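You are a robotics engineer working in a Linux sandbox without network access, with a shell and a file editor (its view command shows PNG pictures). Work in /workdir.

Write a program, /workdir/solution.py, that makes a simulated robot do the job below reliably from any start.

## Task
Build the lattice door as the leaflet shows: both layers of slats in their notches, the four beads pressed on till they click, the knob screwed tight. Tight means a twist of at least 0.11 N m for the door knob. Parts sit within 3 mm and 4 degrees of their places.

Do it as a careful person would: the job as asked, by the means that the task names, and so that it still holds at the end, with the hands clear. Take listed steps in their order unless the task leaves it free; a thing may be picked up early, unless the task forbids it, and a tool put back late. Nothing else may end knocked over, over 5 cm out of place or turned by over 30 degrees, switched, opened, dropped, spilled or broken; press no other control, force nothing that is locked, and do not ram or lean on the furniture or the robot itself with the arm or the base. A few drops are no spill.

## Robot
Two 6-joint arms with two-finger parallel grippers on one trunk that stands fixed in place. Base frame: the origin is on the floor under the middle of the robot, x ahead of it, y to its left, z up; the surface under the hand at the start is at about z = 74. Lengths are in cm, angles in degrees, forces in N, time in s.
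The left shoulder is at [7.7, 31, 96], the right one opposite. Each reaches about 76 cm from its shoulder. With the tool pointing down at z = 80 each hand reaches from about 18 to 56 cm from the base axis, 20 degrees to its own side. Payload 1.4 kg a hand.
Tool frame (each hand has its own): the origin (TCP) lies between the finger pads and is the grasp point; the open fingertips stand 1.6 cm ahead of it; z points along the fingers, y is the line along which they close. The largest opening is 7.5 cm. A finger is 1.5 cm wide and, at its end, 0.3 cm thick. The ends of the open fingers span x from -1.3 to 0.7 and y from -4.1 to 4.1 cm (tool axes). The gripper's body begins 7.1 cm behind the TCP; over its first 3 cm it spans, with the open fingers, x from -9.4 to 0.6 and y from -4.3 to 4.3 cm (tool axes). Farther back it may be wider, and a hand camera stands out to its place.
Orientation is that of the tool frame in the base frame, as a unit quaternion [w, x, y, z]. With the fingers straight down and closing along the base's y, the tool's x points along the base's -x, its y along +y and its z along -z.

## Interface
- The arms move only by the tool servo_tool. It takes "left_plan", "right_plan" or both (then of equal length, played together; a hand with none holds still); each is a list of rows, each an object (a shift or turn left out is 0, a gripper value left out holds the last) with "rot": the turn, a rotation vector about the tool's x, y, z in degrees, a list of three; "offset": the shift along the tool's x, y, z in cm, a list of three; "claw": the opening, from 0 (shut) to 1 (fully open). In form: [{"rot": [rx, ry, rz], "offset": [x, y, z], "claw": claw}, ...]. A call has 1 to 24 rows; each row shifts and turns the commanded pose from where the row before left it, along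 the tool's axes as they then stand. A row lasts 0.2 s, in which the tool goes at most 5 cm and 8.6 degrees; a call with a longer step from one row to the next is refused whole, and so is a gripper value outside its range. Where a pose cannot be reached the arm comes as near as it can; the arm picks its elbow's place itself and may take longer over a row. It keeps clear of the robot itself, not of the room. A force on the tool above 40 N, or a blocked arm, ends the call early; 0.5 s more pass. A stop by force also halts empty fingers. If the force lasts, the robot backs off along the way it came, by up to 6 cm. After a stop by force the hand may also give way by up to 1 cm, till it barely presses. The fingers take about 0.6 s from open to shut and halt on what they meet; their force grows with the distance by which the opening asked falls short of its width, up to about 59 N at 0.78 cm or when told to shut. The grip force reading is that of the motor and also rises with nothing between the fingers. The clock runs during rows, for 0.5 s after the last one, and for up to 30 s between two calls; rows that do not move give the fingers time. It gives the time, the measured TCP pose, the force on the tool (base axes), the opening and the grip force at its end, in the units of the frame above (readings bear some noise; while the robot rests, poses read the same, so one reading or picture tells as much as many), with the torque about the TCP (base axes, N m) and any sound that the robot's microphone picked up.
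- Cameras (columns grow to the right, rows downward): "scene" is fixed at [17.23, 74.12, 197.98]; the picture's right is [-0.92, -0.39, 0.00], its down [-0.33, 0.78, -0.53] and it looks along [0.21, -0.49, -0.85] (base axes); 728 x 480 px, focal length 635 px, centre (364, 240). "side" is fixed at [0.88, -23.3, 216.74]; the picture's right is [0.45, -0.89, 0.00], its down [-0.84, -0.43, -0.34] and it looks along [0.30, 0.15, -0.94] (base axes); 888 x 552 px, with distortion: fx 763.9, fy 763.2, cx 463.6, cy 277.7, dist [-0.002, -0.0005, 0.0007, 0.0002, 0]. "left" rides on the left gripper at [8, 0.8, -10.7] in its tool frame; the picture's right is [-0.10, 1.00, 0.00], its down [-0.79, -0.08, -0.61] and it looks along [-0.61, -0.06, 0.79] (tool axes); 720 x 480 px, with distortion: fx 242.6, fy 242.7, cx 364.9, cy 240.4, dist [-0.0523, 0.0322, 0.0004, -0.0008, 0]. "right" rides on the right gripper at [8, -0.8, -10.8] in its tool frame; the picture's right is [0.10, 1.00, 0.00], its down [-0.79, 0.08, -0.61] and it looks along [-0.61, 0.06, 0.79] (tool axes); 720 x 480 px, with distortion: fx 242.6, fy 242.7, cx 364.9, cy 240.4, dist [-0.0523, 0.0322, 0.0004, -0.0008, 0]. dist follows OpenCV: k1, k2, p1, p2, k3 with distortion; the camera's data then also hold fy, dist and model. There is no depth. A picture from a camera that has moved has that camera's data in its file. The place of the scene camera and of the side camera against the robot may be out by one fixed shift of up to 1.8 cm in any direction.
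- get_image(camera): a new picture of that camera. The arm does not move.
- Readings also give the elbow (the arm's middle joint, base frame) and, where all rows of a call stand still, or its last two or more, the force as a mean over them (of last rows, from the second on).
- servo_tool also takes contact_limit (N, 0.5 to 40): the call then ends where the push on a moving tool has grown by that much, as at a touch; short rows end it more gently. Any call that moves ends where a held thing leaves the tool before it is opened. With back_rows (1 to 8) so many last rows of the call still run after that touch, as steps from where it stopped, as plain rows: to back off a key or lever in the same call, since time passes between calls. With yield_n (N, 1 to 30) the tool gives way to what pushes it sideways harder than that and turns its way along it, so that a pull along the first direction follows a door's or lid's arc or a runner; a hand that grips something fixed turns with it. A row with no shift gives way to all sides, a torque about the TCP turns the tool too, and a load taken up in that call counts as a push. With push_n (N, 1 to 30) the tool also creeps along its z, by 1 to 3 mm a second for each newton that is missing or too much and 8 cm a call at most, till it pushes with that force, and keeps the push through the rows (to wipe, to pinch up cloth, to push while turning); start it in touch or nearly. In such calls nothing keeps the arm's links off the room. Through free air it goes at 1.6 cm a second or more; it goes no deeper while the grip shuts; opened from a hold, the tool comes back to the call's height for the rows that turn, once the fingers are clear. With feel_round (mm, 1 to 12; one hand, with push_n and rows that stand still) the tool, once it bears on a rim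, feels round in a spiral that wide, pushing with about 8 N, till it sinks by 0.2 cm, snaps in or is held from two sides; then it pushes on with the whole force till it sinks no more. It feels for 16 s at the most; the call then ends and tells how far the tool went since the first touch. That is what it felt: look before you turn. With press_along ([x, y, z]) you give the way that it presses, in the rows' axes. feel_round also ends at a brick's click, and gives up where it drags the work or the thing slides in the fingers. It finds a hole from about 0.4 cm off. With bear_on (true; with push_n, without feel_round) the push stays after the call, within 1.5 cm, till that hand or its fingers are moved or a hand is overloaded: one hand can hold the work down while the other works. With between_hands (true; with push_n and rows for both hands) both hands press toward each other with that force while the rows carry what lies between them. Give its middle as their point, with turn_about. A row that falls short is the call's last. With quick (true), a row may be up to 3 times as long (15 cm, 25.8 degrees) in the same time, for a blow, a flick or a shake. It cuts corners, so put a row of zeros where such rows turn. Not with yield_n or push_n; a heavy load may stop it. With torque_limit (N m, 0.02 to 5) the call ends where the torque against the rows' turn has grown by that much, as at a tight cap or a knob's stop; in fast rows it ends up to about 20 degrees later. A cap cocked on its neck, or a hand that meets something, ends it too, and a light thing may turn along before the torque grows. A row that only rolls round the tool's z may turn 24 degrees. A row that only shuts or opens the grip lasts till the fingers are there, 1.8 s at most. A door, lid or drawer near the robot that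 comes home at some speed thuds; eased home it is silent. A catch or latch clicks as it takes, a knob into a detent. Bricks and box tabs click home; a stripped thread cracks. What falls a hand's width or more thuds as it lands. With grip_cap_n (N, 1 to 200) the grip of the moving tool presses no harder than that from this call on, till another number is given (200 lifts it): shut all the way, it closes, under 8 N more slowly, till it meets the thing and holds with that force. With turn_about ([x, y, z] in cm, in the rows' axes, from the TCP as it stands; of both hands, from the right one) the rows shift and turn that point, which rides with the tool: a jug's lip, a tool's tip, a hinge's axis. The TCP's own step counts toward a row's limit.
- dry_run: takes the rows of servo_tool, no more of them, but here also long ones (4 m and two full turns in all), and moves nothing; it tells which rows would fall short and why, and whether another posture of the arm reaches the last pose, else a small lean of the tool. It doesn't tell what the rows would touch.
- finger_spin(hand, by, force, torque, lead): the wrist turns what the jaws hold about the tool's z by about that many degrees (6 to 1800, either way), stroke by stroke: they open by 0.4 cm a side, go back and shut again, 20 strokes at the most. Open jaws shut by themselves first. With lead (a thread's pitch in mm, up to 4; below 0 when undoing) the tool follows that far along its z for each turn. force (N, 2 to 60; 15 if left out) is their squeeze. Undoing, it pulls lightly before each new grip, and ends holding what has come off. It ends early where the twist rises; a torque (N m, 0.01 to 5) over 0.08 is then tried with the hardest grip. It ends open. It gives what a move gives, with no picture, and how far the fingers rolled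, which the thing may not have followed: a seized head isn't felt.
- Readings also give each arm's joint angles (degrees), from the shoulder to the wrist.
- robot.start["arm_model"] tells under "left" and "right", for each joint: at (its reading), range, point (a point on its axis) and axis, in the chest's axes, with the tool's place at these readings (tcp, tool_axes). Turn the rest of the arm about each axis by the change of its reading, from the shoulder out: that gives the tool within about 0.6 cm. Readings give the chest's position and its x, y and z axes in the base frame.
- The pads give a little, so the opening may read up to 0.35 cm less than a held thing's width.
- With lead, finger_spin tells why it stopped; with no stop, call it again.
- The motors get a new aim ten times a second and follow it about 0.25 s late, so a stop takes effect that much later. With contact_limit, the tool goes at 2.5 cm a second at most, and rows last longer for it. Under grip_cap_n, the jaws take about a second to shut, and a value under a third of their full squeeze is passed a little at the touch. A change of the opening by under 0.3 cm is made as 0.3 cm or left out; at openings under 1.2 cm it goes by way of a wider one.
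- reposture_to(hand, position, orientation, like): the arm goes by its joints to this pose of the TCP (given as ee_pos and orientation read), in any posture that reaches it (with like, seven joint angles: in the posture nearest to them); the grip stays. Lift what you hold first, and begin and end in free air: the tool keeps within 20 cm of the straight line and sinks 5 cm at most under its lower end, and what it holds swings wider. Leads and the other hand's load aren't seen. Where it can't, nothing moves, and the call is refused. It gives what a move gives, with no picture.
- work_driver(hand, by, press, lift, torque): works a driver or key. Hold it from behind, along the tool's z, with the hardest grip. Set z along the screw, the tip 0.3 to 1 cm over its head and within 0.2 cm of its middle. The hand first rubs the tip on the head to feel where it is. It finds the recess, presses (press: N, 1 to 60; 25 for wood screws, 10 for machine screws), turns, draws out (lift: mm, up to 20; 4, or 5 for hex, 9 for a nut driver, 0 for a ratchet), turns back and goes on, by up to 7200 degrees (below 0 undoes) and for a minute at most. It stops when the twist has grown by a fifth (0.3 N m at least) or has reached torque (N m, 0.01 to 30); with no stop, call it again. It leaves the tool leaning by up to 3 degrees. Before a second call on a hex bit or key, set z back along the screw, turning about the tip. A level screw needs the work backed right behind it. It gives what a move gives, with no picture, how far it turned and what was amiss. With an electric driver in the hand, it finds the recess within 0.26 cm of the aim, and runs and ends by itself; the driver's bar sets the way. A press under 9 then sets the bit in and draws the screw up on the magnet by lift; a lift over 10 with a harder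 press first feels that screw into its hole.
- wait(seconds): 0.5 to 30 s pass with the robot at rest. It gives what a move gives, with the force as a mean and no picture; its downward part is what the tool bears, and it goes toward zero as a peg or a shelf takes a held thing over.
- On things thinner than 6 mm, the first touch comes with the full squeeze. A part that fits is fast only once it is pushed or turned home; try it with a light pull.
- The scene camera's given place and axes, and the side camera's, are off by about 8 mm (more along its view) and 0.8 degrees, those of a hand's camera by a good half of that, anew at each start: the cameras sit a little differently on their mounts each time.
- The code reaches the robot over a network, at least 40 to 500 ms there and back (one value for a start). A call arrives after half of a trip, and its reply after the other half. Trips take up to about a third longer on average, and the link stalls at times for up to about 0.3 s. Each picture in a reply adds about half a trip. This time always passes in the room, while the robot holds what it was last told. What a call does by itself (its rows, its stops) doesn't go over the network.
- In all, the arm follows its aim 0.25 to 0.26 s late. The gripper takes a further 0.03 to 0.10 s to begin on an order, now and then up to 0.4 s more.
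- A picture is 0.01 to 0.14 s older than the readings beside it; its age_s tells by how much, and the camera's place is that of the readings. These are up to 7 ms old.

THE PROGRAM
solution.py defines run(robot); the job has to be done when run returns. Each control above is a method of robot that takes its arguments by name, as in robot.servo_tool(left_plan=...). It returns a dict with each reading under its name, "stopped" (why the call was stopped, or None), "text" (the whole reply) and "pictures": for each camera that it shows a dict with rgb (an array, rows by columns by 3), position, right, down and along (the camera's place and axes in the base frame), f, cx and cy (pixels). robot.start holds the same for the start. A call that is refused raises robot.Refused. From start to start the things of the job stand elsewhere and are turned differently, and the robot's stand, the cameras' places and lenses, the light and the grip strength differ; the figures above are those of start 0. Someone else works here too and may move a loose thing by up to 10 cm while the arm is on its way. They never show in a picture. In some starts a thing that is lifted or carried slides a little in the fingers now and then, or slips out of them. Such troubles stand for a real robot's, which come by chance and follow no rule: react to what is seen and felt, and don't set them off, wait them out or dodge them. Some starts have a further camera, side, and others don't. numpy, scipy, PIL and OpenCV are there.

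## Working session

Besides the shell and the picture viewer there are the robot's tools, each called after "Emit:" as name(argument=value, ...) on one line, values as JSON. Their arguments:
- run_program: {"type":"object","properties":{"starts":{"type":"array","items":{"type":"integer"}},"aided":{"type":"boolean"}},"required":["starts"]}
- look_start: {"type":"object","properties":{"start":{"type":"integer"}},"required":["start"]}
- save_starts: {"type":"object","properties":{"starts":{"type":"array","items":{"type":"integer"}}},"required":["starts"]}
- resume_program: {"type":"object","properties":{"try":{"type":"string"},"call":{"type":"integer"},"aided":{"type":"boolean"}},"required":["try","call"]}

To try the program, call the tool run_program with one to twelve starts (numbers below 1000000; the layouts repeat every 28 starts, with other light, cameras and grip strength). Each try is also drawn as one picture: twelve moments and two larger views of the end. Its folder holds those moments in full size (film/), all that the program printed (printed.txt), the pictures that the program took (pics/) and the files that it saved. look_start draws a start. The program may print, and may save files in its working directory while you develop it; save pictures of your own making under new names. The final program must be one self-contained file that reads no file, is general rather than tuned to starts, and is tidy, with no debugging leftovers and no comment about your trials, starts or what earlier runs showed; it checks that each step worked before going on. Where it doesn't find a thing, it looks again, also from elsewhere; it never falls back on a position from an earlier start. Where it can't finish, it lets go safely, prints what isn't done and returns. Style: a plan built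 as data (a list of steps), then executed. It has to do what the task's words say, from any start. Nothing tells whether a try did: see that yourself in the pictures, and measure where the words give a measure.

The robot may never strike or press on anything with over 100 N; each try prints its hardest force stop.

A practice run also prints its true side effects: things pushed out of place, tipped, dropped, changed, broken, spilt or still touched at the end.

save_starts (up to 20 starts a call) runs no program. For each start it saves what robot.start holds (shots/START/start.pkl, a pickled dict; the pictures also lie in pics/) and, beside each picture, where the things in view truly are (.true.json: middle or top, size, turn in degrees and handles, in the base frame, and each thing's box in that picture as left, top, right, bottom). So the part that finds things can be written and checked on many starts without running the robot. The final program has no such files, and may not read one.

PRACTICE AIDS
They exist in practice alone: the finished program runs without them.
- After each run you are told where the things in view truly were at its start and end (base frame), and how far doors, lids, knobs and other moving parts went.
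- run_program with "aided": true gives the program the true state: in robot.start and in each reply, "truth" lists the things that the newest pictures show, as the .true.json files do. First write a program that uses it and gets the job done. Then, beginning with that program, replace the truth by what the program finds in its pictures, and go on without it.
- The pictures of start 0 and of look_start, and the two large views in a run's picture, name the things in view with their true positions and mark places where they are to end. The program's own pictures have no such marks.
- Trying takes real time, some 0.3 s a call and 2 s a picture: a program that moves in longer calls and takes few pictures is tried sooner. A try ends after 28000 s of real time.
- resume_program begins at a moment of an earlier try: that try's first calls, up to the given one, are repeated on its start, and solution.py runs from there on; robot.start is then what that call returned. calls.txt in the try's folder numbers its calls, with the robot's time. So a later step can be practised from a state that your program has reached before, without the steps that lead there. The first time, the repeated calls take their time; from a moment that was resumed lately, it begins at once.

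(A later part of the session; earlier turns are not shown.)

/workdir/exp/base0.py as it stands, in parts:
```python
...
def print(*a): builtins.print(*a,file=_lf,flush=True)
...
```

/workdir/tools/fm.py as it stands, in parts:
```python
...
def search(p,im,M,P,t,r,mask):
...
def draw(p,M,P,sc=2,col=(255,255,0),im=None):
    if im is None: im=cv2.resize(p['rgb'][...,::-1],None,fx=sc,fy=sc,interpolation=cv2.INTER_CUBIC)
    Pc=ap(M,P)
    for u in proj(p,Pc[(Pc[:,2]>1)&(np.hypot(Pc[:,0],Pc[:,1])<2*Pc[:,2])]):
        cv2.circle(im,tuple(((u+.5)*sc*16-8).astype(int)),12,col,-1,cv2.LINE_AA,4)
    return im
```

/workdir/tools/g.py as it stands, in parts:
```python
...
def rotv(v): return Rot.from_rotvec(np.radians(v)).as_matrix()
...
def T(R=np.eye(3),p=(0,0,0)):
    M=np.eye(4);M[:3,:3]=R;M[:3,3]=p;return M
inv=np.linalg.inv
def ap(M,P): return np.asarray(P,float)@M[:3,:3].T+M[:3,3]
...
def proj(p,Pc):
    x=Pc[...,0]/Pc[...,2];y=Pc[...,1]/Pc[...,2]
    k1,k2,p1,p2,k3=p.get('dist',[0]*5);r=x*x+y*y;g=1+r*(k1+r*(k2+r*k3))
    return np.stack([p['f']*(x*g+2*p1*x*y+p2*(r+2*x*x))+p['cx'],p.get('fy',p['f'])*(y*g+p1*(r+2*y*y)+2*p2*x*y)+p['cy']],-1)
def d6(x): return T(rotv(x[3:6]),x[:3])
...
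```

```bash
cd /workdir; cat > tools/r1.py <<'E'
from g import *
SH={'left':np.array([6.,30,96]),'right':np.array([6.,-30,96])}
LO=np.array([-148,-88,2,-88,2,-118.]);HI=np.array([173,118,175,88,178,118.])
def ik(h,M):
    s=1 if h=='right' else -1
    R=M[...,:3,:3];W=M[...,:3,3]-R@np.array([4.42,0,16.63])-SH[h]
    az=np.arctan2(W[...,1],W[...,0]);er=np.stack([np.cos(az),np.sin(az),0*az],-1);en=np.stack([-er[...,1],er[...,0],0*az],-1)
    z=R[...,2];side=np.arcsin(np.clip((z*en).sum(-1),-1,1));pit=np.arctan2((z*er).sum(-1),z[...,2])%(2*np.pi)
    r=np.hypot(W[...,0],W[...,1])-2-7.4*np.sin(pit);hh=W[...,2]-7.4*np.cos(pit)
    d=np.hypot(r,hh);a,b=26.40,25.23
    el=np.arccos(np.clip((d*d-a*a-b*b)/(2*a*b),-1,1));q2=np.degrees(np.arctan2(r,hh)-np.arctan2(b*np.sin(el),a+b*np.cos(el)))
    q4=np.degrees(el)+13.78
    ax6=np.cross(z,en);ax6/=np.linalg.norm(ax6,axis=-1,keepdims=True);y0=np.cross(ax6,z)
    roll=np.degrees(np.arctan2((R[...,1]*ax6).sum(-1),(R[...,1]*y0).sum(-1)))
    return np.stack([s*np.degrees(az),q2,q4,np.degrees(pit)-q2-q4,90-s*np.degrees(side),s*roll],-1),a+b-d
def marg(h,M):
    q,sl=ik(h,M);m=np.minimum(sl-1,(np.minimum(q-LO,HI-q).min(-1)-5)/3)
    return np.minimum(m,M[...,0,3]-np.where(abs(abs(M[...,1,3])-30)<14,22.5,19))
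def grasps(smax,pm):
    G=[];P=[]
    for d in(0,180):
        for s in np.linspace(-smax,smax,7):
            for ph in np.arange(-20,pm+1,5):
                G.append(T(rotv([0,0,d]))@T(p=[s,0,1.7])@T(np.diag([1.,-1,-1]))@T(rotv([0,-ph,0])));P.append((d,s,ph))
    return np.array(G),np.array(P)
def P2(x,y,yaw,z=74): return T(rotv([0,0,yaw]),[x,y,z])
LEN={'long slat':28.6,'medium slat':20.6,'short slat':12.6,'long bead':22.4,'short bead':17.5}
def slots():
    o=[]
    for l,(a,z) in enumerate(((45,.8),(135,1.7))):
        for k in range(-2,3): o.append((['long slat','medium slat','short slat'][abs(k)],P2(0,0,a,z)@T(p=[0,4*k,0]),[9,5,1][abs(k)],30+5*l))
    for s in(1,-1):o.append(('long bead',P2(0,10*s,0,2.6),8,40))
    for s in(1,-1):o.append(('short bead',P2(10*s,0,90,2.6),6,40))
    return o
if __name__=='__main__':
  for i in range(28):
    t=json.load(open(f'shots/{i}/pics/000_scene.true.json'))['things']
    t=pickle.load(open('v/things.pkl','rb'))[i] if False else t
    out=[]
    for o in t:
        if o['name'] in LEN:
            yaw=o['yaw']+(90 if o['size'][0]<o['size'][1] else 0);M=P2(*o['centre'][:2],yaw)
            G,P=grasps(LEN[o['name']]/2-1.5,42)
            m=max(marg(h,M@G).max() for h in SH)
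            if m<0.5: out.append(f"{o['name']} {o['centre'][:2]} {yaw} m{m:.1f}")
    f=t[0];F=P2(*f['centre'][:2],f['yaw'])
    ms=[]
    for x in(f['centre'][0],46,43,40):
        F[0,3]=min(x,f['centre'][0])
        mm=[max(marg(h,F@S@grasps(sm,pm)[0]).max() for h in SH) for n,S,sm,pm in slots()]
        ms.append('%.0f/%.0f'%(min(mm[:10]),min(mm[10:])))
    print(i,len(t),f['centre'][:2],f['yaw'],ms,out)
E
python3 tools/r1.py
```

```text
0 16 [55.7, -5.9] -94.0 ['-2/-6', '6/4', '9/7', '11/10'] ['short slat [77.7, 22.3] -75.0 m-14.9']
1 16 [52.2, 2.6] -89.0 ['4/-3', '10/3', '13/6', '15/9'] []
2 16 [51.7, 1.9] 91.0 ['5/-3', '10/3', '13/6', '15/9'] []
3 16 [45.2, 2.6] 3.0 ['9/4', '9/4', '10/6', '13/9'] ['short slat [59.6, 39.6] -72.0 m-1.0']
4 16 [47.3, 0.1] -85.0 ['9/3', '10/4', '13/7', '15/10'] []
5 16 [50.8, -16.0] -84.0 ['3/-3', '7/1', '9/4', '12/7'] []
6 16 [54.1, -10.5] -90.0 ['-3/-5', '4/3', '7/6', '9/9'] ['medium slat [73.4, 20.4] 97.0 m-12.9']
7 16 [52.3, -6.2] -91.0 ['1/-3', '6/3', '9/6', '11/9'] []
8 16 [54.2, -4.4] -89.0 ['0/-6', '8/2', '10/5', '13/8'] ['short slat [73.7, 24.8] 31.0 m-1.9']
9 16 [44.7, -4.6] 88.0 ['8/5', '8/5', '10/6', '12/9'] []
10 16 [42.0, -3.1] 90.0 ['12/6', '12/6', '12/6', '13/8'] ['short slat [72.1, -28.4] -84.0 m-13.1']
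11 16 [39.3, -6.1] -90.0 ['12/9', '12/9', '12/9', '12/9'] []
12 16 [46.7, -12.9] 179.0 ['4/2', '5/3', '7/6', '9/9'] []
13 16 [51.4, 0.9] -94.0 ['4/-2', '9/3', '12/6', '15/9'] ['short bead [59.2, -54.4] 230.0 m-3.5']
14 16 [44.1, -3.7] -88.0 ['10/4', '10/4', '11/5', '13/8'] []
15 16 [34.3, 0.2] -89.0 ['10/5', '10/5', '10/5', '10/5'] []
16 16 [44.4, 4.4] 95.0 ['10/6', '10/6', '11/7', '14/10'] []
17 16 [45.4, 0.7] -92.0 ['10/3', '10/3', '12/6', '15/8'] []
18 16 [50.1, -13.8] -92.0 ['1/-1', '4/3', '7/6', '9/9'] []
19 16 [46.3, -8.8] -179.0 ['7/2', '7/2', '10/5', '12/8'] []
20 16 [48.0, -10.9] -90.0 ['2/1', '4/3', '6/6', '9/9'] []
21 16 [53.5, -7.9] -91.0 ['-1/-4', '5/3', '8/6', '10/9'] ['short bead [73.7, -54.2] 143.0 m-1.0']
22 16 [41.9, 0.7] -6.0 ['13/8', '13/8', '13/8', '14/9'] ['short slat [63.6, 8.3] 70.0 m-3.4']
23 16 [46.4, -11.6] -92.0 ['3/3', '3/3', '6/6', '8/9'] []
24 16 [51.7, 0.9] -90.0 ['5/-4', '10/2', '13/5', '15/8'] ['short slat [66.5, -33.1] 59.0 m-1.6', 'short bead [60.2, 52.5] -51.0 m-3.4']
25 16 [56.5, 6.1] -94.0 ['0/-8', '9/2', '12/5', '14/8'] ['short slat [67.6, 41.9] -90.0 m-8.7', 'short slat [69.0, -17.4] -84.0 m-11.2']
26 16 [56.5, -5.2] -15.0 ['-3/-3', '6/8', '9/11', '11/13'] ['short slat [70.0, 25.0] -129.0 m-3.2', 'short slat [70.5, -52.2] 105.0 m-7.2']
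27 16 [36.2, -3.2] -180.0 ['12/7', '12/7', '12/7', '12/7'] ['long bead [62.7, -27.0] 93.0 m-4.0']
```

```bash
mkdir -p /workdir/src; cd /workdir/src; cat > p0_geometry.py <<'E'
"""Builds the lattice door: two layers of slats, four beads and the knob.

The hand cameras do the measuring. The door frame serves as the target that
calibrates both arms, and every part is fitted by its edges on the table, in the
fingers and in its place. Lengths are in cm, angles in degrees, poses 4 x 4.
"""
from collections import namedtuple

import cv2
import numpy as np
from numpy.linalg import inv, norm
from scipy.optimize import least_squares
from scipy.spatial.transform import Rotation

TABLE = 74.0


class Trouble(Exception):
    """A step did not work out."""


# ---------------------------------------------------------------- poses

def pose(shift=(0, 0, 0), turn=(0, 0, 0)):
    """The pose with this shift and rotation vector; both may be stacks."""
    shift, turn = np.broadcast_arrays(np.array(shift, float), np.array(turn, float))
    result = np.zeros(shift.shape[:-1] + (4, 4))
    turns = Rotation.from_rotvec(np.radians(turn.reshape(-1, 3)))
    result[..., :3, :3] = turns.as_matrix().reshape(shift.shape + (3,))
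    result[..., :3, 3] = shift
    result[..., 3, 3] = 1
    return result


def vec(x, y, z):
    return np.stack(np.broadcast_arrays(x, y, z), -1).astype(float)


def flat(x, y, z, yaw):
    return pose(vec(x, y, z), vec(0, 0, yaw))


def nudge(six):
    return pose(six[..., :3], six[..., 3:])


def twist(m):
    """Shift and rotation vector of a pose, the inverse of nudge."""
    turn = Rotation.from_matrix(m[..., :3, :3]).as_rotvec()
    return np.concatenate([m[..., :3, 3], np.degrees(turn)], -1)


def apply(m, points):
    return np.asarray(points, float) @ np.swapaxes(m[..., :3, :3], -1, -2) + m[..., None, :3, 3]


def yaw_of(m):
    return np.degrees(np.arctan2(m[..., 1, 0], m[..., 0, 0]))


def wrap(angle, period=360):
    return (angle + period / 2) % period - period / 2


def unit(v):
    return v / norm(v, axis=-1, keepdims=True)


def grid(*axes):
    """Every combination of the axes' values, one flat array an axis."""
    return [a.ravel() for a in np.meshgrid(*axes, indexing="ij")]


DOWN = pose(turn=(0, 180, 0))


def hand_pose(x, y, z, yaw, lean=0, bank=0):
    """Fingers down; at yaw 0, lean points them toward +x and bank toward +y."""
    return flat(x, y, z, yaw) @ pose(turn=vec(bank, 0, 0)) @ pose(turn=vec(0, 180 - np.array(lean), 0))


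# ---------------------------------------------------------------- kinematics

UPPER_ARM, FOREARM, WRIST, ELBOW_BEND = 26.40, 25.23, 7.4, 13.78
WRIST_TO_TCP = np.array([4.42, 0, 16.63])
JOINT_LOW = np.array([-148, -88, 2, -88, 2, -118])
JOINT_HIGH = np.array([173, 118, 175, 88, 178, 118])


def shoulder(side):
    """The first joint's place; side is 1 for the left arm and -1 for the right."""
    return np.array([6.0, 30.0 * side, 96.0])


def forward(side, q):
    links = [((0, 0, 0), (0, 0, -side), 0), ((2, 0, 0), (0, 1, 0), 0),
             ((0, 0, UPPER_ARM), (0, 1, 0), -ELBOW_BEND), ((0, 0, FOREARM), (0, 1, 0), ELBOW_BEND),
             ((0, 0, WRIST), (-side, 0, 0), -90), ((0, 0, 0), (0, 0, -side), 0)]
    m = pose(shoulder(side))
    for i, (offset, axis, zero) in enumerate(links):
        m = m @ pose(offset, (q[..., i, None] + zero) * np.array(axis))
    return m @ pose(WRIST_TO_TCP)


def inverse(side, m):
    """The joint angles for tool poses, and how far the arm could still stretch."""
    along = m[..., :3, 2]
    wrist = m[..., :3, 3] - m[..., :3, :3] @ WRIST_TO_TCP - shoulder(side)
    azimuth = np.arctan2(wrist[..., 1], wrist[..., 0])
    out, across = vec(np.cos(azimuth), np.sin(azimuth), 0), vec(-np.sin(azimuth), np.cos(azimuth), 0)
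    swing = np.arcsin(np.clip((along * across).sum(-1), -1, 1))
    pitch = np.arctan2((along * out).sum(-1), along[..., 2]) % (2 * np.pi)
    r = norm(wrist[..., :2], axis=-1) - 2 - WRIST * np.sin(pitch)
    h = wrist[..., 2] - WRIST * np.cos(pitch)
    span = np.hypot(r, h)
    bend = np.arccos(np.clip((span ** 2 - UPPER_ARM ** 2 - FOREARM ** 2) / (2 * UPPER_ARM * FOREARM), -1, 1))
    lift = np.arctan2(r, h) - np.arctan2(FOREARM * np.sin(bend), UPPER_ARM + FOREARM * np.cos(bend))
    hinge = unit(np.cross(along, across))
    roll = np.arctan2((m[..., :3, 1] * hinge).sum(-1), (m[..., :3, 1] * np.cross(hinge, along)).sum(-1))
    q = np.stack([-side * azimuth, lift, bend, pitch - lift - bend, side * swing, -side * roll], -1)
    return np.degrees(q) + [0, 0, ELBOW_BEND, -ELBOW_BEND, 90, 0], UPPER_ARM + FOREARM - span


E
cd ..; cat > tools/t0.py <<'E'
exec(open('src/p0_geometry.py').read())
import g
exec(open('exp/kin.py').read())
np.set_printoptions(precision=3,suppress=True)
for h,s in(('left',1),('right',-1)):
    M=hand_pose(40,5,80,30,20,10)
    q,sl=inverse(s,M);print(q,sl,ik(h,M[:3,3],M[:3,:3]),abs(forward(s,q)-M).max())
print(hand_pose(0,0,0,0,20,0)[:3,2],hand_pose(0,0,0,0,0,20)[:3,2],hand_pose(0,0,0,0))
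print(hand_pose(*grid([1,2],[3],[4],[0,10],[5])).shape, apply(hand_pose(*grid([1,2],[3],[4],[0,10],[5])),np.zeros((7,3))).shape, apply(DOWN,[1,2,3]))
E
python3 tools/t0.py
```

```text
[ 39.685  47.168  79.161  55.793 112.173  68.333] 8.173485603237815 (array([ 39.685,  47.168,  79.161,  55.793, 112.173,  68.333]), np.float64(8.173485603237815)) 1.4210854715202004e-14
[42.821 45.863 82.844 29.516 85.227 15.508] 9.091635089814126 (array([42.821, 45.863, 82.844, 29.516, 85.227, 15.508]), np.float64(9.091635089814133)) 1.7763568394002505e-14
[ 0.342  0.    -0.94 ] [ 0.     0.342 -0.94 ] [[-1.  0.  0.  0.]
 [ 0.  1.  0.  0.]
 [-0.  0. -1.  0.]
 [ 0.  0.  0.  1.]]
(4, 4, 4) (4, 7, 3) [[-1.  2. -3.]]
```

```bash
cd /workdir/src; python3 - <<'E'
s=open('p0_geometry.py').read()
s=s.replace('''    return np.asarray(points, float) @ np.swapaxes(m[..., :3, :3], -1, -2) + m[..., None, :3, 3]
''','''    shift = m[:3, 3] if m.ndim == 2 else m[..., None, :3, 3]
    return np.asarray(points, float) @ np.swapaxes(m[..., :3, :3], -1, -2) + shift
''')
open('p0_geometry.py','w').write(s)
E
cd ..; cat > tools/fing.py <<'E'
from g import *
MOUNT={'left':T(rotv([-28.46,-31.35,91.77]),[7.98,.78,-10.72]),'right':T(rotv([-30.55,-27.72,81.09]),[7.98,-.78,-10.80])}
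V=[(h,pickle.load(open(f'shots/{i}/start.pkl','rb'))['pictures'][h]) for i in range(28) for h in MOUNT]
for h,p in V:
    p['im']=cv2.GaussianBlur(((p['rgb']/255.)**1.3*255).astype(np.float32),(0,0),.6)
Z=np.arange(1.4,-3.1,-.2)
th=np.interp(-Z,[-1.6,0,1,2,3,4],[.3,.6,.8,1.2,1.7,2.2]);xb=np.interp(-Z,[-1.6,0,1,2,3],[-1.1,-1.8,-2.6,-3.4,-4.2]);xf=np.interp(-Z,[-1.6,0],[.55,.6])
tip=1.6
def model(s):
    w=3.75
    A=np.c_[xf,s*(w+th),Z];B=np.c_[xb,s*w+0*Z,Z];xs=np.linspace(-.8,.3,6);C=np.c_[xs,s*w+0*xs,tip+0*xs]
    P=np.vstack([A,B,C]);t=np.vstack([np.gradient(A,axis=0),np.gradient(B,axis=0),np.gradient(C,axis=0)])
    d=np.vstack([np.tile([0,s,0],(len(Z),1)),np.tile([1,0,0],(len(Z),1)),np.tile([0,0,1],(6,1))])
    return P,t/np.linalg.norm(t,axis=1)[:,None],d
from fm import search
mask=np.zeros((480,720),bool)
X=[np.zeros(6) for v in V]
for it in range(6):
    P,t,d=[np.vstack(a) for a in zip(model(1),model(-1))]
    D=[]
    for i,(h,p) in enumerate(V):
        M0=inv(MOUNT[h]);x=X[i]
        for r in((16,10,6,3) if it==0 else(4,3)):
            ok,uv,n,b=search(p,p['im'],M0@d6(x),P,t,r,mask);w=np.minimum(b/20,1)*ok
            f=lambda x:((proj(p,ap(M0@d6(x),P))-uv)*n).sum(1)
            x=least_squares(lambda x:np.r_[f(x)*w,x/[.4,.4,.4,.4,.4,.4]*.7],x,loss='cauchy',f_scale=r/4).x
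        X[i]=x;g=((proj(p,ap(M0@d6(x),P+d*.01))-proj(p,ap(M0@d6(x),P)))*n).sum(1)/.01
        D.append(np.where(ok,-f(x)/g,np.nan))
    D=np.array(D);m=np.nanmedian(D.reshape(len(V)*2,-1),0);n=len(Z)
    sd=np.nanmedian(abs(D.reshape(len(V)*2,-1)-m),0)
    mx=np.mean(X,0);print(it,'mean',mx,'sd',np.std(X,0))
    th=th+m[:n];xb=xb+m[n:2*n];tip+=np.median(m[2*n:])
print(np.c_[Z,th,xb,sd[:n],sd[n:2*n]],tip,m[2*n:],sd[2*n:])
for k in(0,1):print(np.mean(X[k::2],0))
print(X[30],X[31],X[54],X[55])
from fm import draw
ims=[draw(V[i][1],inv(MOUNT[V[i][0]])@d6(X[i]),P,3)[550:1050,520:1650] for i in(0,7,30)]
cv2.imwrite('v/a.png',np.vstack(ims))
E
python3 tools/fing.py
```

```text
0 mean [-0.05 -0.03 -0.15  0.19  0.29 -0.03] sd [0.35 0.26 0.4  0.55 0.63 0.24]
1 mean [-0.04 -0.03 -0.15  0.22  0.25  0.05] sd [0.35 0.26 0.41 0.62 0.65 0.42]
2 mean [-0.04 -0.03 -0.16  0.22  0.24  0.05] sd [0.35 0.26 0.4  0.59 0.63 0.45]
3 mean [-0.04 -0.03 -0.17  0.22  0.22  0.05] sd [0.35 0.26 0.4  0.6  0.63 0.45]
4 mean [-0.04 -0.03 -0.18  0.22  0.19  0.05] sd [0.35 0.26 0.41 0.6  0.64 0.46]
5 mean [-0.04 -0.03 -0.18  0.22  0.17  0.05] sd [0.35 0.26 0.4  0.6  0.64 0.45]
[[ 1.4   0.37 -0.88  0.01  0.05]
 [ 1.2   0.41 -1.07  0.01  0.04]
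 [ 1.    0.44 -1.24  0.01  0.04]
 [ 0.8   0.47 -1.41  0.01  0.05]
 [ 0.6   0.5  -1.6   0.01  0.05]
 [ 0.4   0.53 -1.77  0.01  0.05]
 [ 0.2   0.56 -1.89  0.01  0.04]
 [ 0.    0.59 -2.02  0.01  0.03]
 [-0.2   0.62 -2.15  0.01  0.03]
 [-0.4   0.66 -2.27  0.01  0.03]
 [-0.6   0.7  -2.39  0.    0.03]
 [-0.8   0.74 -2.52  0.01  0.03]
 [-1.    0.81 -2.64  0.01  0.04]
 [-1.2   0.88 -2.76  0.01  0.04]
 [-1.4   0.97 -2.88  0.01  0.05]
 [-1.6   1.05 -3.03  0.01  0.06]
 [-1.8   1.14 -3.14  0.01  0.06]
 [-2.    1.22 -3.26  0.01  0.07]
 [-2.2   1.31 -3.4   0.01  0.08]
 [-2.4   1.4  -3.52  0.01  0.09]
 [-2.6   1.48 -3.64  0.01  0.1 ]
 [-2.8   1.56 -3.8   0.01  0.09]
 [-3.    1.64 -3.89  0.01  0.1 ]] 1.8131937708032135 [-0.18 -0.06  0.    0.02  0.01  0.01] [0.04 0.03 0.02 0.02 0.02 0.03]
[ 0.04 -0.01 -0.14  0.11  0.04 -0.25]
[-0.12 -0.04 -0.23  0.32  0.3   0.35]
[ 0.25  0.02 -0.33 -0.12  0.08 -0.  ] [-0.43 -0.01 -0.09  0.42  0.52  0.03] [-0.03  0.67  0.06 -0.2   0.31  0.16] [-0.33  0.08 -0.05  0.37  0.53  1.01]
```

View /workdir/v/a.png

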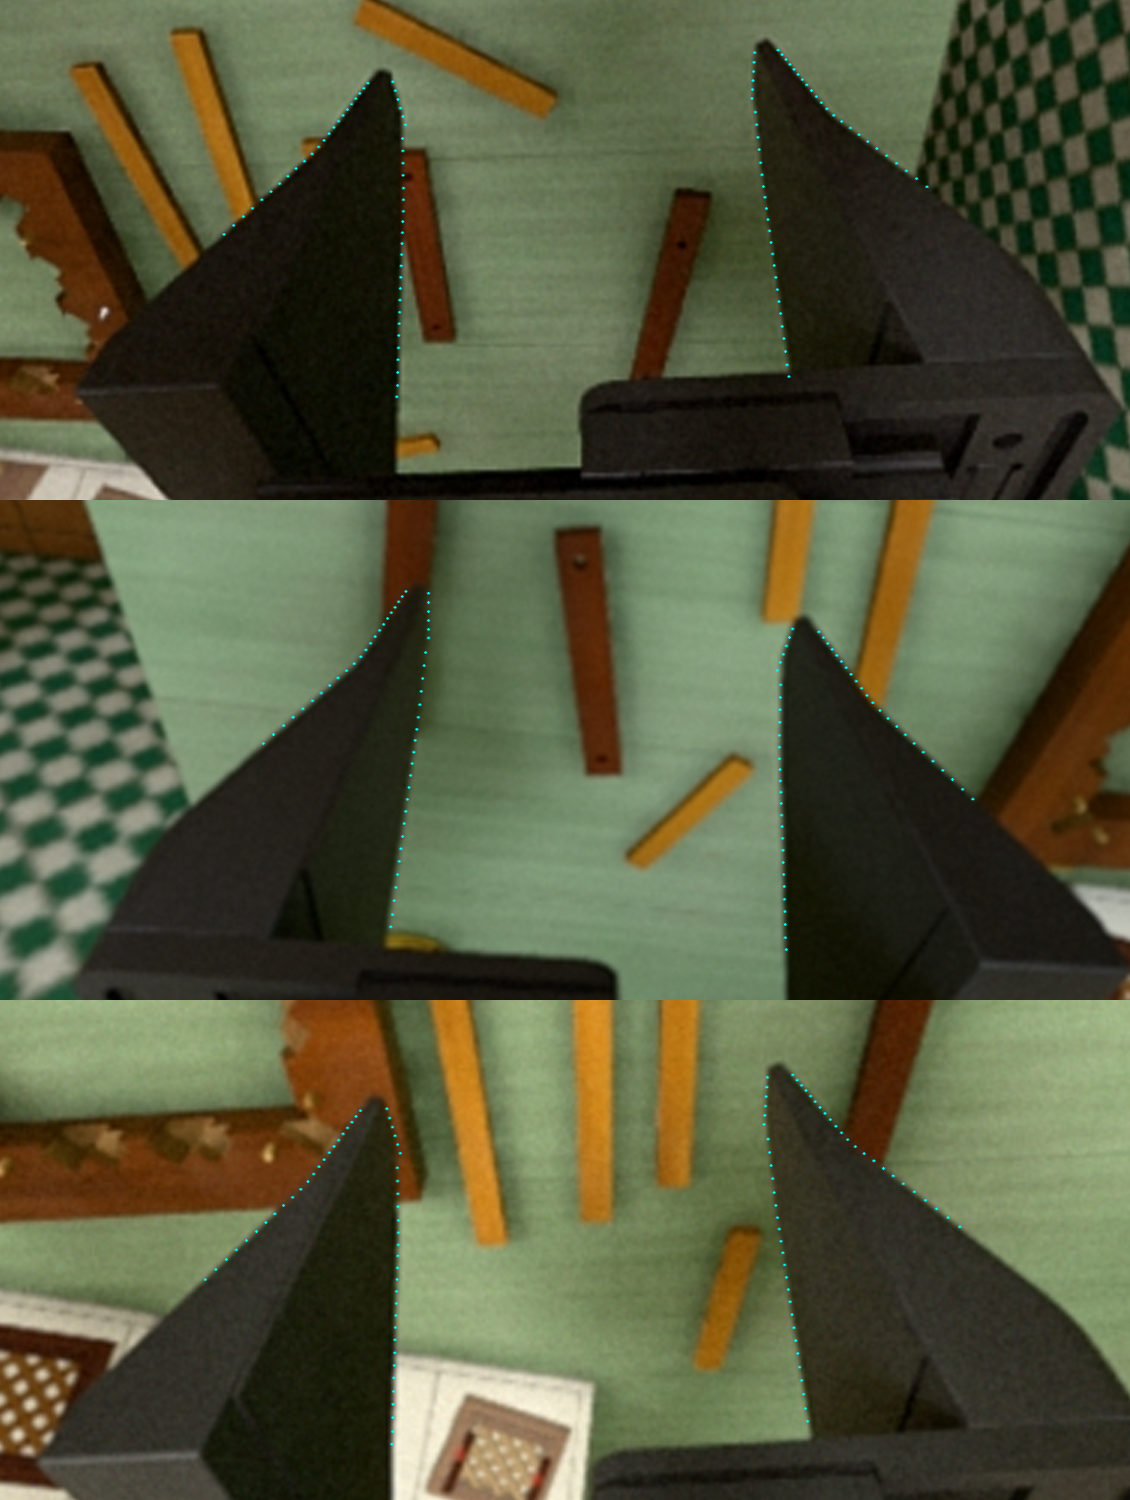

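```bash
cd /workdir/src; df -h /workdir | tail -1; du -sh ../runs; cat > p1_arm.py <<'E'
# ---------------------------------------------------------------- arms

MAX_OPENING = 7.5
TIP = 1.6
# A finger's outline in tool axes: z, thickness, and x of its back edge.
FINGER = np.array([(1.2, 0.37, -0.92), (0.2, 0.53, -1.81), (-0.2, 0.59, -2.06), (-0.8, 0.70, -2.43),
                   (-1.2, 0.81, -2.68), (-3.2, 1.64, -3.93), (-5.2, 2.5, -5.2)])
FINGER_FRONT = 0.55
MOUNT = {"left": pose((7.98, 0.78, -10.72), (-28.46, -31.35, 91.77)),
         "right": pose((7.98, -0.78, -10.80), (-30.55, -27.72, 81.09))}
# Expected spread of the calibration: six joint zeros, the camera's mount, two wrist sags.
ERROR_SPREAD = np.array([2.0] * 6 + [0.4] * 3 + [0.5] * 3 + [0.4] * 2)
WRIST_SAG = np.array([1.1, 0.7])


class Arm:
    """One arm. Its goals and its tool are true poses; its aim is what the motors are told."""

    def __init__(self, robot, name):
        self.robot, self.name = robot, name
        self.side = 1 if name == "left" else -1
        self.errors = np.zeros(len(ERROR_SPREAD))
        self.held = None
        self.read(robot.start)
        self.aim = self.reading

    def read(self, reply):
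        self.reply = reply
        w, x, y, z = reply[self.name + "_orientation"]
        self.reading = pose(reply[self.name + "_ee_pos"], np.degrees(Rotation.from_quat([x, y, z, w]).as_rotvec()))
        self.q = inverse(self.side, self.reading)[0]
        self.width = reply[self.name + "_width"]

    def joint_errors(self, q, errors):
        result = np.zeros(q.shape) + errors[:6]
        result[..., 3] += (WRIST_SAG[0] + errors[12]) * np.sin(np.radians(q[..., 1:4].sum(-1)))
        result[..., 4] += (WRIST_SAG[1] + errors[13]) * np.cos(np.radians(q[..., 4]))
        return result

    def tool_at(self, q, errors=None):
        return forward(self.side, q + self.joint_errors(q, self.errors if errors is None else errors))

    def mount(self, errors=None):
        return nudge((self.errors if errors is None else errors)[6:12]) @ MOUNT[self.name]

    @property
    def tool(self):
        return self.tool_at(self.q)

    @property
    def goal(self):
        return self.tool_at(inverse(self.side, self.aim)[0])

    def aim_for(self, goal):
        q = inverse(self.side, goal)[0]
        return forward(self.side, q - self.joint_errors(q - self.joint_errors(q, self.errors), self.errors))

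    def steps(self, goals, speed):
        """Rows that lead through the goals, each with the aim that it ends at."""
        aim, steps = self.aim, []
        for goal in goals:
            end = self.aim_for(goal)
            change = twist(inv(aim) @ end)
            count = int(max(norm(change[:3]) / speed, norm(change[3:]) / min(8, 2 + 2 * speed))) + 1
            shift = (end[:3, 3] - aim[:3, 3]) / count
            for _ in range(count):
                offset = aim[:3, :3].T @ shift
                aim = aim @ pose(offset, change[3:] / count)
                steps.append(({"offset": offset.tolist(), "rot": (change[3:] / count).tolist()}, aim))
        return steps

    def follow(self, goals, speed=3.5, rest=1, opening=None, **options):
        """Moves through the goals at speed cm a row. Returns why it stopped early, or None."""
        steps = self.steps(goals, speed)
        steps += [({"offset": [0, 0, 0]}, steps[-1][1] if steps else self.aim)] * rest
        claw = {} if opening is None else {"claw": float(np.clip(opening / MAX_OPENING, 0, 1))}
        for first in range(0, len(steps), 24):
            part = steps[first:first + 24]
            reply = self.robot.servo_tool(**{self.name + "_plan": [dict(row, **claw) for row, _ in part]}, **options)
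            self.read(reply)
            self.aim = part[-1][1]
            lag = twist(inv(self.aim) @ self.reading)
            trace(self.name, "t %.0f" % reply["time_s"], "at", self.tool[:3, 3], "lag", self.reading[:3, 3] - self.aim[:3, 3], lag[3:], "w", self.width, remark(reply))
            if reply["stopped"] or "fell short" in reply["text"] or norm(lag[:3]) > 4:
                self.aim = self.reading
                return reply["stopped"] or "the arm fell short"
        return None

    def grip(self, opening):
        self.follow([], opening=opening)


E
cat > p2_view.py <<'E'
# ---------------------------------------------------------------- pictures

Fit = namedtuple("Fit", "pose score points matched")


def finger_edges(opening):
    z = np.arange(1.2, -3.3, -0.2)
    thick, back = (np.interp(-z, -FINGER[:, 0], FINGER[:, i]) for i in (1, 2))
    lines = [line * [1, side, 1] for side in (1, -1)
             for line in (vec(FINGER_FRONT, opening / 2 + thick, z), vec(back, opening / 2, z),
                          vec(np.linspace(-0.4, 0.25, 5), opening / 2, TIP))]
    return np.vstack(lines), unit(np.vstack([np.gradient(line, axis=0) for line in lines]))


def corners(size, bottom=0.0):
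    """The corners of a box that stands on its origin."""
    length, width, height = size
    return vec(*grid([-length / 2, length / 2], [-width / 2, width / 2], [bottom, height]))


class View:
    """A picture of a hand camera, with the arm's joints at that moment."""

    def __init__(self, arm):
        picture = arm.robot.get_image(camera=arm.name)["pictures"][arm.name]
        self.arm, self.q, self.opening = arm, arm.q, arm.width
        self.rgb = picture["rgb"]
        self.focal = np.array([picture["f"], picture.get("fy", picture["f"])])
        self.centre = np.array([picture["cx"], picture["cy"]])
        self.dist = picture.get("dist", np.zeros(5))
        keep(self)

    @property
    def tool(self):
        return self.arm.tool_at(self.q)

    @property
    def camera(self):
        return self.tool @ self.arm.mount()

    def project(self, points):
        """Pixels of points given in the camera's axes."""
        x, y = (points[..., i] / np.maximum(points[..., 2], 0.5) for i in (0, 1))
        k1, k2, p1, p2, k3 = self.dist
        r = x * x + y * y
        gain = 1 + r * (k1 + r * (k2 + r * k3))
        ideal = np.stack([x * gain + 2 * p1 * x * y + p2 * (r + 2 * x * x),
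                          y * gain + 2 * p2 * x * y + p1 * (r + 2 * y * y)], -1)
        return ideal * self.focal + self.centre

    def mask(self, solids, margin=4):
        """The pixels that these convex solids cover, each given by points in the base frame."""
        covered = np.zeros(self.rgb.shape[:2], np.uint8)
        to_camera, share = inv(self.camera), np.linspace(0, 1, 25)[:, None, None, None]
        for solid in solids:
            points = apply(to_camera, solid)
            points = (share * points[:, None] + (1 - share) * points[None]).reshape(-1, 3)
            points = points[points[:, 2] > 0.4 * norm(points, axis=1)]
            if len(points):
                cv2.fillConvexPoly(covered, cv2.convexHull(self.project(points).round().astype(np.int32)), 1)
        return cv2.dilate(covered, np.ones((2 * margin + 1,) * 2)) > 0

    def gripper_mask(self, margin=4):
        outline = np.vstack([(TIP, 0.35, -0.6), FINGER])
        finger = np.array([(x, self.opening / 2 + y, z) for z, thick, back in outline
                           for x in (back, FINGER_FRONT) for y in (0, thick)])
        halves = [part * [1, side, 1] for side in (1, -1) for part in (finger[:20], finger[16:])]
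        body = vec(*grid([-9.4, 1.2], [-4.6, 4.6], [-6.6, -14]))
        knuckles = vec(*grid([-6, 0.9], np.array([-1, 1]) * (self.opening / 2 + 2.7), [-5.2, -7.5]))
        return self.mask([apply(self.tool, solid) for solid in halves + [body, knuckles]], margin)

    def in_sight(self, points, hidden):
        """Pixels of points in the camera's axes, and which of them the picture shows."""
        pixels = self.project(points)
        height, width = hidden.shape
        seen = (points[..., 2] > 1) & (pixels > 3).all(-1) & (pixels < (width - 4, height - 4)).all(-1)
        column, row = pixels[seen].astype(int).T
        seen[seen] = ~hidden[row, column]
        return pixels, seen

    def sample(self, image, pixels):
        pixels = pixels.astype(np.float32)
        return cv2.remap(image, pixels[..., 0], pixels[..., 1], cv2.INTER_LINEAR, borderMode=cv2.BORDER_REPLICATE)

    def nearest_edges(self, tone, pixels, along, radius):
        """For each pixel, the offset and the contrast of the likeliest edge across its line."""
        across = along[:, ::-1] * [-1, 1]
        offsets = np.arange(-radius - 1, radius + 1.01, 0.5)
        line = pixels[:, None] + across[:, None] * offsets[:, None]
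        profile = sum(self.sample(tone, line + step * along[:, None]) for step in (-1, 0, 1)) / 3
        slope, offsets = norm(profile[:, 2:] - profile[:, :-2], axis=2), offsets[2:-2]
        before, middle, after = slope[:, :-2], slope[:, 1:-1], slope[:, 2:]
        merit = middle * (middle >= before) * (middle >= after) * np.exp(-0.5 * (offsets / radius) ** 2)
        best = np.arange(len(pixels)), merit.argmax(1)
        bend = np.minimum(before[best] - 2 * middle[best] + after[best], -1e-6)
        offset = offsets[best[1]] + np.clip(0.25 * (before[best] - after[best]) / bend, -0.5, 0.5)
        return across, offset, middle[best] * (merit[best] > 4)

    def fit(self, edges, guess, spread, radii, hidden):
        """The pose near the guess at which a model's edges lie on the picture's.

        edges(eye) gives points and directions in the model's axes; spread is the trust in
        the guess along and about these axes, radii the search widths in pixels.
        """
        tone = cv2.GaussianBlur((255 * (np.arange(256, dtype=np.float32) / 255) ** 1.3)[self.rgb], (0, 0), 0.6)
        start, change = inv(self.camera) @ guess, np.zeros(6)
        prior = 1 / np.array(spread, float) ** 2
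        for radius in radii:
            model = start @ nudge(change)
            points, directions = edges(inv(model)[:3, 3])
            pixels, seen = self.in_sight(apply(model, points), hidden)
            points, directions, pixels = points[seen], directions[seen], pixels[seen]
            if len(points) < 12:
                return Fit(guess, 0.0, points, np.zeros(len(points), bool))
            along = unit(self.project(apply(model, points + 0.01 * directions)) - pixels)
            across, offset, contrast = self.nearest_edges(tone, pixels, along, radius)
            trust = np.minimum(contrast / 12, 1) ** 2 * min(1, 60 / len(points)) / 0.3 ** 2
            for _ in range(5):
                trials = start @ nudge(change + np.vstack([np.zeros(6), 0.001 * np.eye(6)]))
                misses = ((self.project(apply(trials, points)) - pixels) * across).sum(-1) - offset
                miss, slopes = misses[0], (misses[1:] - misses[0]) / 0.001
                weighted = slopes * trust / (1 + (miss / (radius / 5 + 0.1)) ** 2)
                change -= np.linalg.solve(weighted @ slopes.T + np.diag(prior), weighted @ miss + prior * change)
        matched = (contrast > 0) & (abs(miss) < 0.8)
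        return Fit(guess @ nudge(change), matched.mean(), points, matched)

    def colours(self):
        """Redness and brightness of each pixel against the table's, both as logarithms."""
        logs = np.log(cv2.GaussianBlur(self.rgb.astype(np.float32), (0, 0), 0.8) + 4)
        colours = np.dstack([logs[..., 0] - logs[..., 1], logs[..., 0]])
        plane = vec(*grid(np.arange(22, 76, 0.7), np.arange(-55, 55, 0.7), TABLE))
        pixels, seen = self.in_sight(apply(inv(self.camera), plane), self.gripper_mask(12))
        column, row = pixels[seen].astype(int).T
        found = colours[row, column]
        greenest = found[:, 0] < np.percentile(found[:, 0], 15) + 0.12
        return colours - np.median(found[greenest], axis=0)


E
cd ..; cat > src/dev.py <<'E'
import pickle, builtins, time as _time, traceback
np.set_printoptions(precision=2,suppress=True,linewidth=220)
_lf=[None]
def trace(*a):
    if _lf[0] is None:_lf[0]=open('log.txt','w')
    builtins.print(*[('%.2f'%x if isinstance(x,float) else x) for x in a],file=_lf[0],flush=True)
def remark(reply):
    keys=('time_s','left_','right_','chest','truth')
    t=[l for l in reply['text'].split('\n') if l.strip() and not l.startswith(keys) and 'joints allow' not in l]
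    return ' | '.join(t)[:400]
_n=[0];TRUTH=[None]
def keep(view):
    _n[0]+=1;view.number=_n[0]
    d={k:v for k,v in view.__dict__.items() if k not in('arm','rgb')}
    d.update(name=view.arm.name,errors=view.arm.errors.copy(),truth=view.arm.reply.get('truth'),held=view.arm.held and tuple(view.arm.held))
    with open('views.pkl','ab') as f: pickle.dump(d,f)
    trace('view',_n[0],view.arm.name)
E
cat > exp/e6.py <<'E'
def run(robot):
    arms=[Arm(robot,h) for h in('left','right')]
    f=[t for t in robot.start['truth'] if t['name']=='door frame'][0]['centre']
    for a in arms: a.follow([hand_pose(28,45*a.side,95,20*a.side)])
    for a in arms:
        s=a.side
        for x,y,z,yaw,lean in((28,45,95,20,0),(42,50,102,20,30),(42,24,102,-8,30),(28,22,95,-15,0),(28,4,95,-25,0),(38,4,101,-20,22)):
            a.follow([hand_pose(x,y*s,z,yaw*s,lean)]);View(a)
        c=np.array(f[:2]);u=unit(c-shoulder(s)[:2]);az=np.degrees(np.arctan2(u[1],u[0]));r=norm(c-shoulder(s)[:2])
        for dr,z,yaw,lean,bank in((-4,86,0,20,0),(-10,86,60,0,0),(-10,86,-60,0,0),(-8,88,0,10,20),(-8,88,0,10,-20),(-10,84,0,0,0)):
            p=shoulder(s)[:2]+u*min(r+dr,52 if lean>15 else 46)
            a.follow([hand_pose(*p,z,az+yaw,lean,bank)]);View(a)
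        a.follow([hand_pose(28,45*a.side,95,20*a.side)])
E
cat src/p0_geometry.py src/dev.py src/p1_arm.py src/p2_view.py exp/e6.py > solution.py
```

```text
/dev/vda        252G  2.5G   79G   3% /
378M	../runs
```

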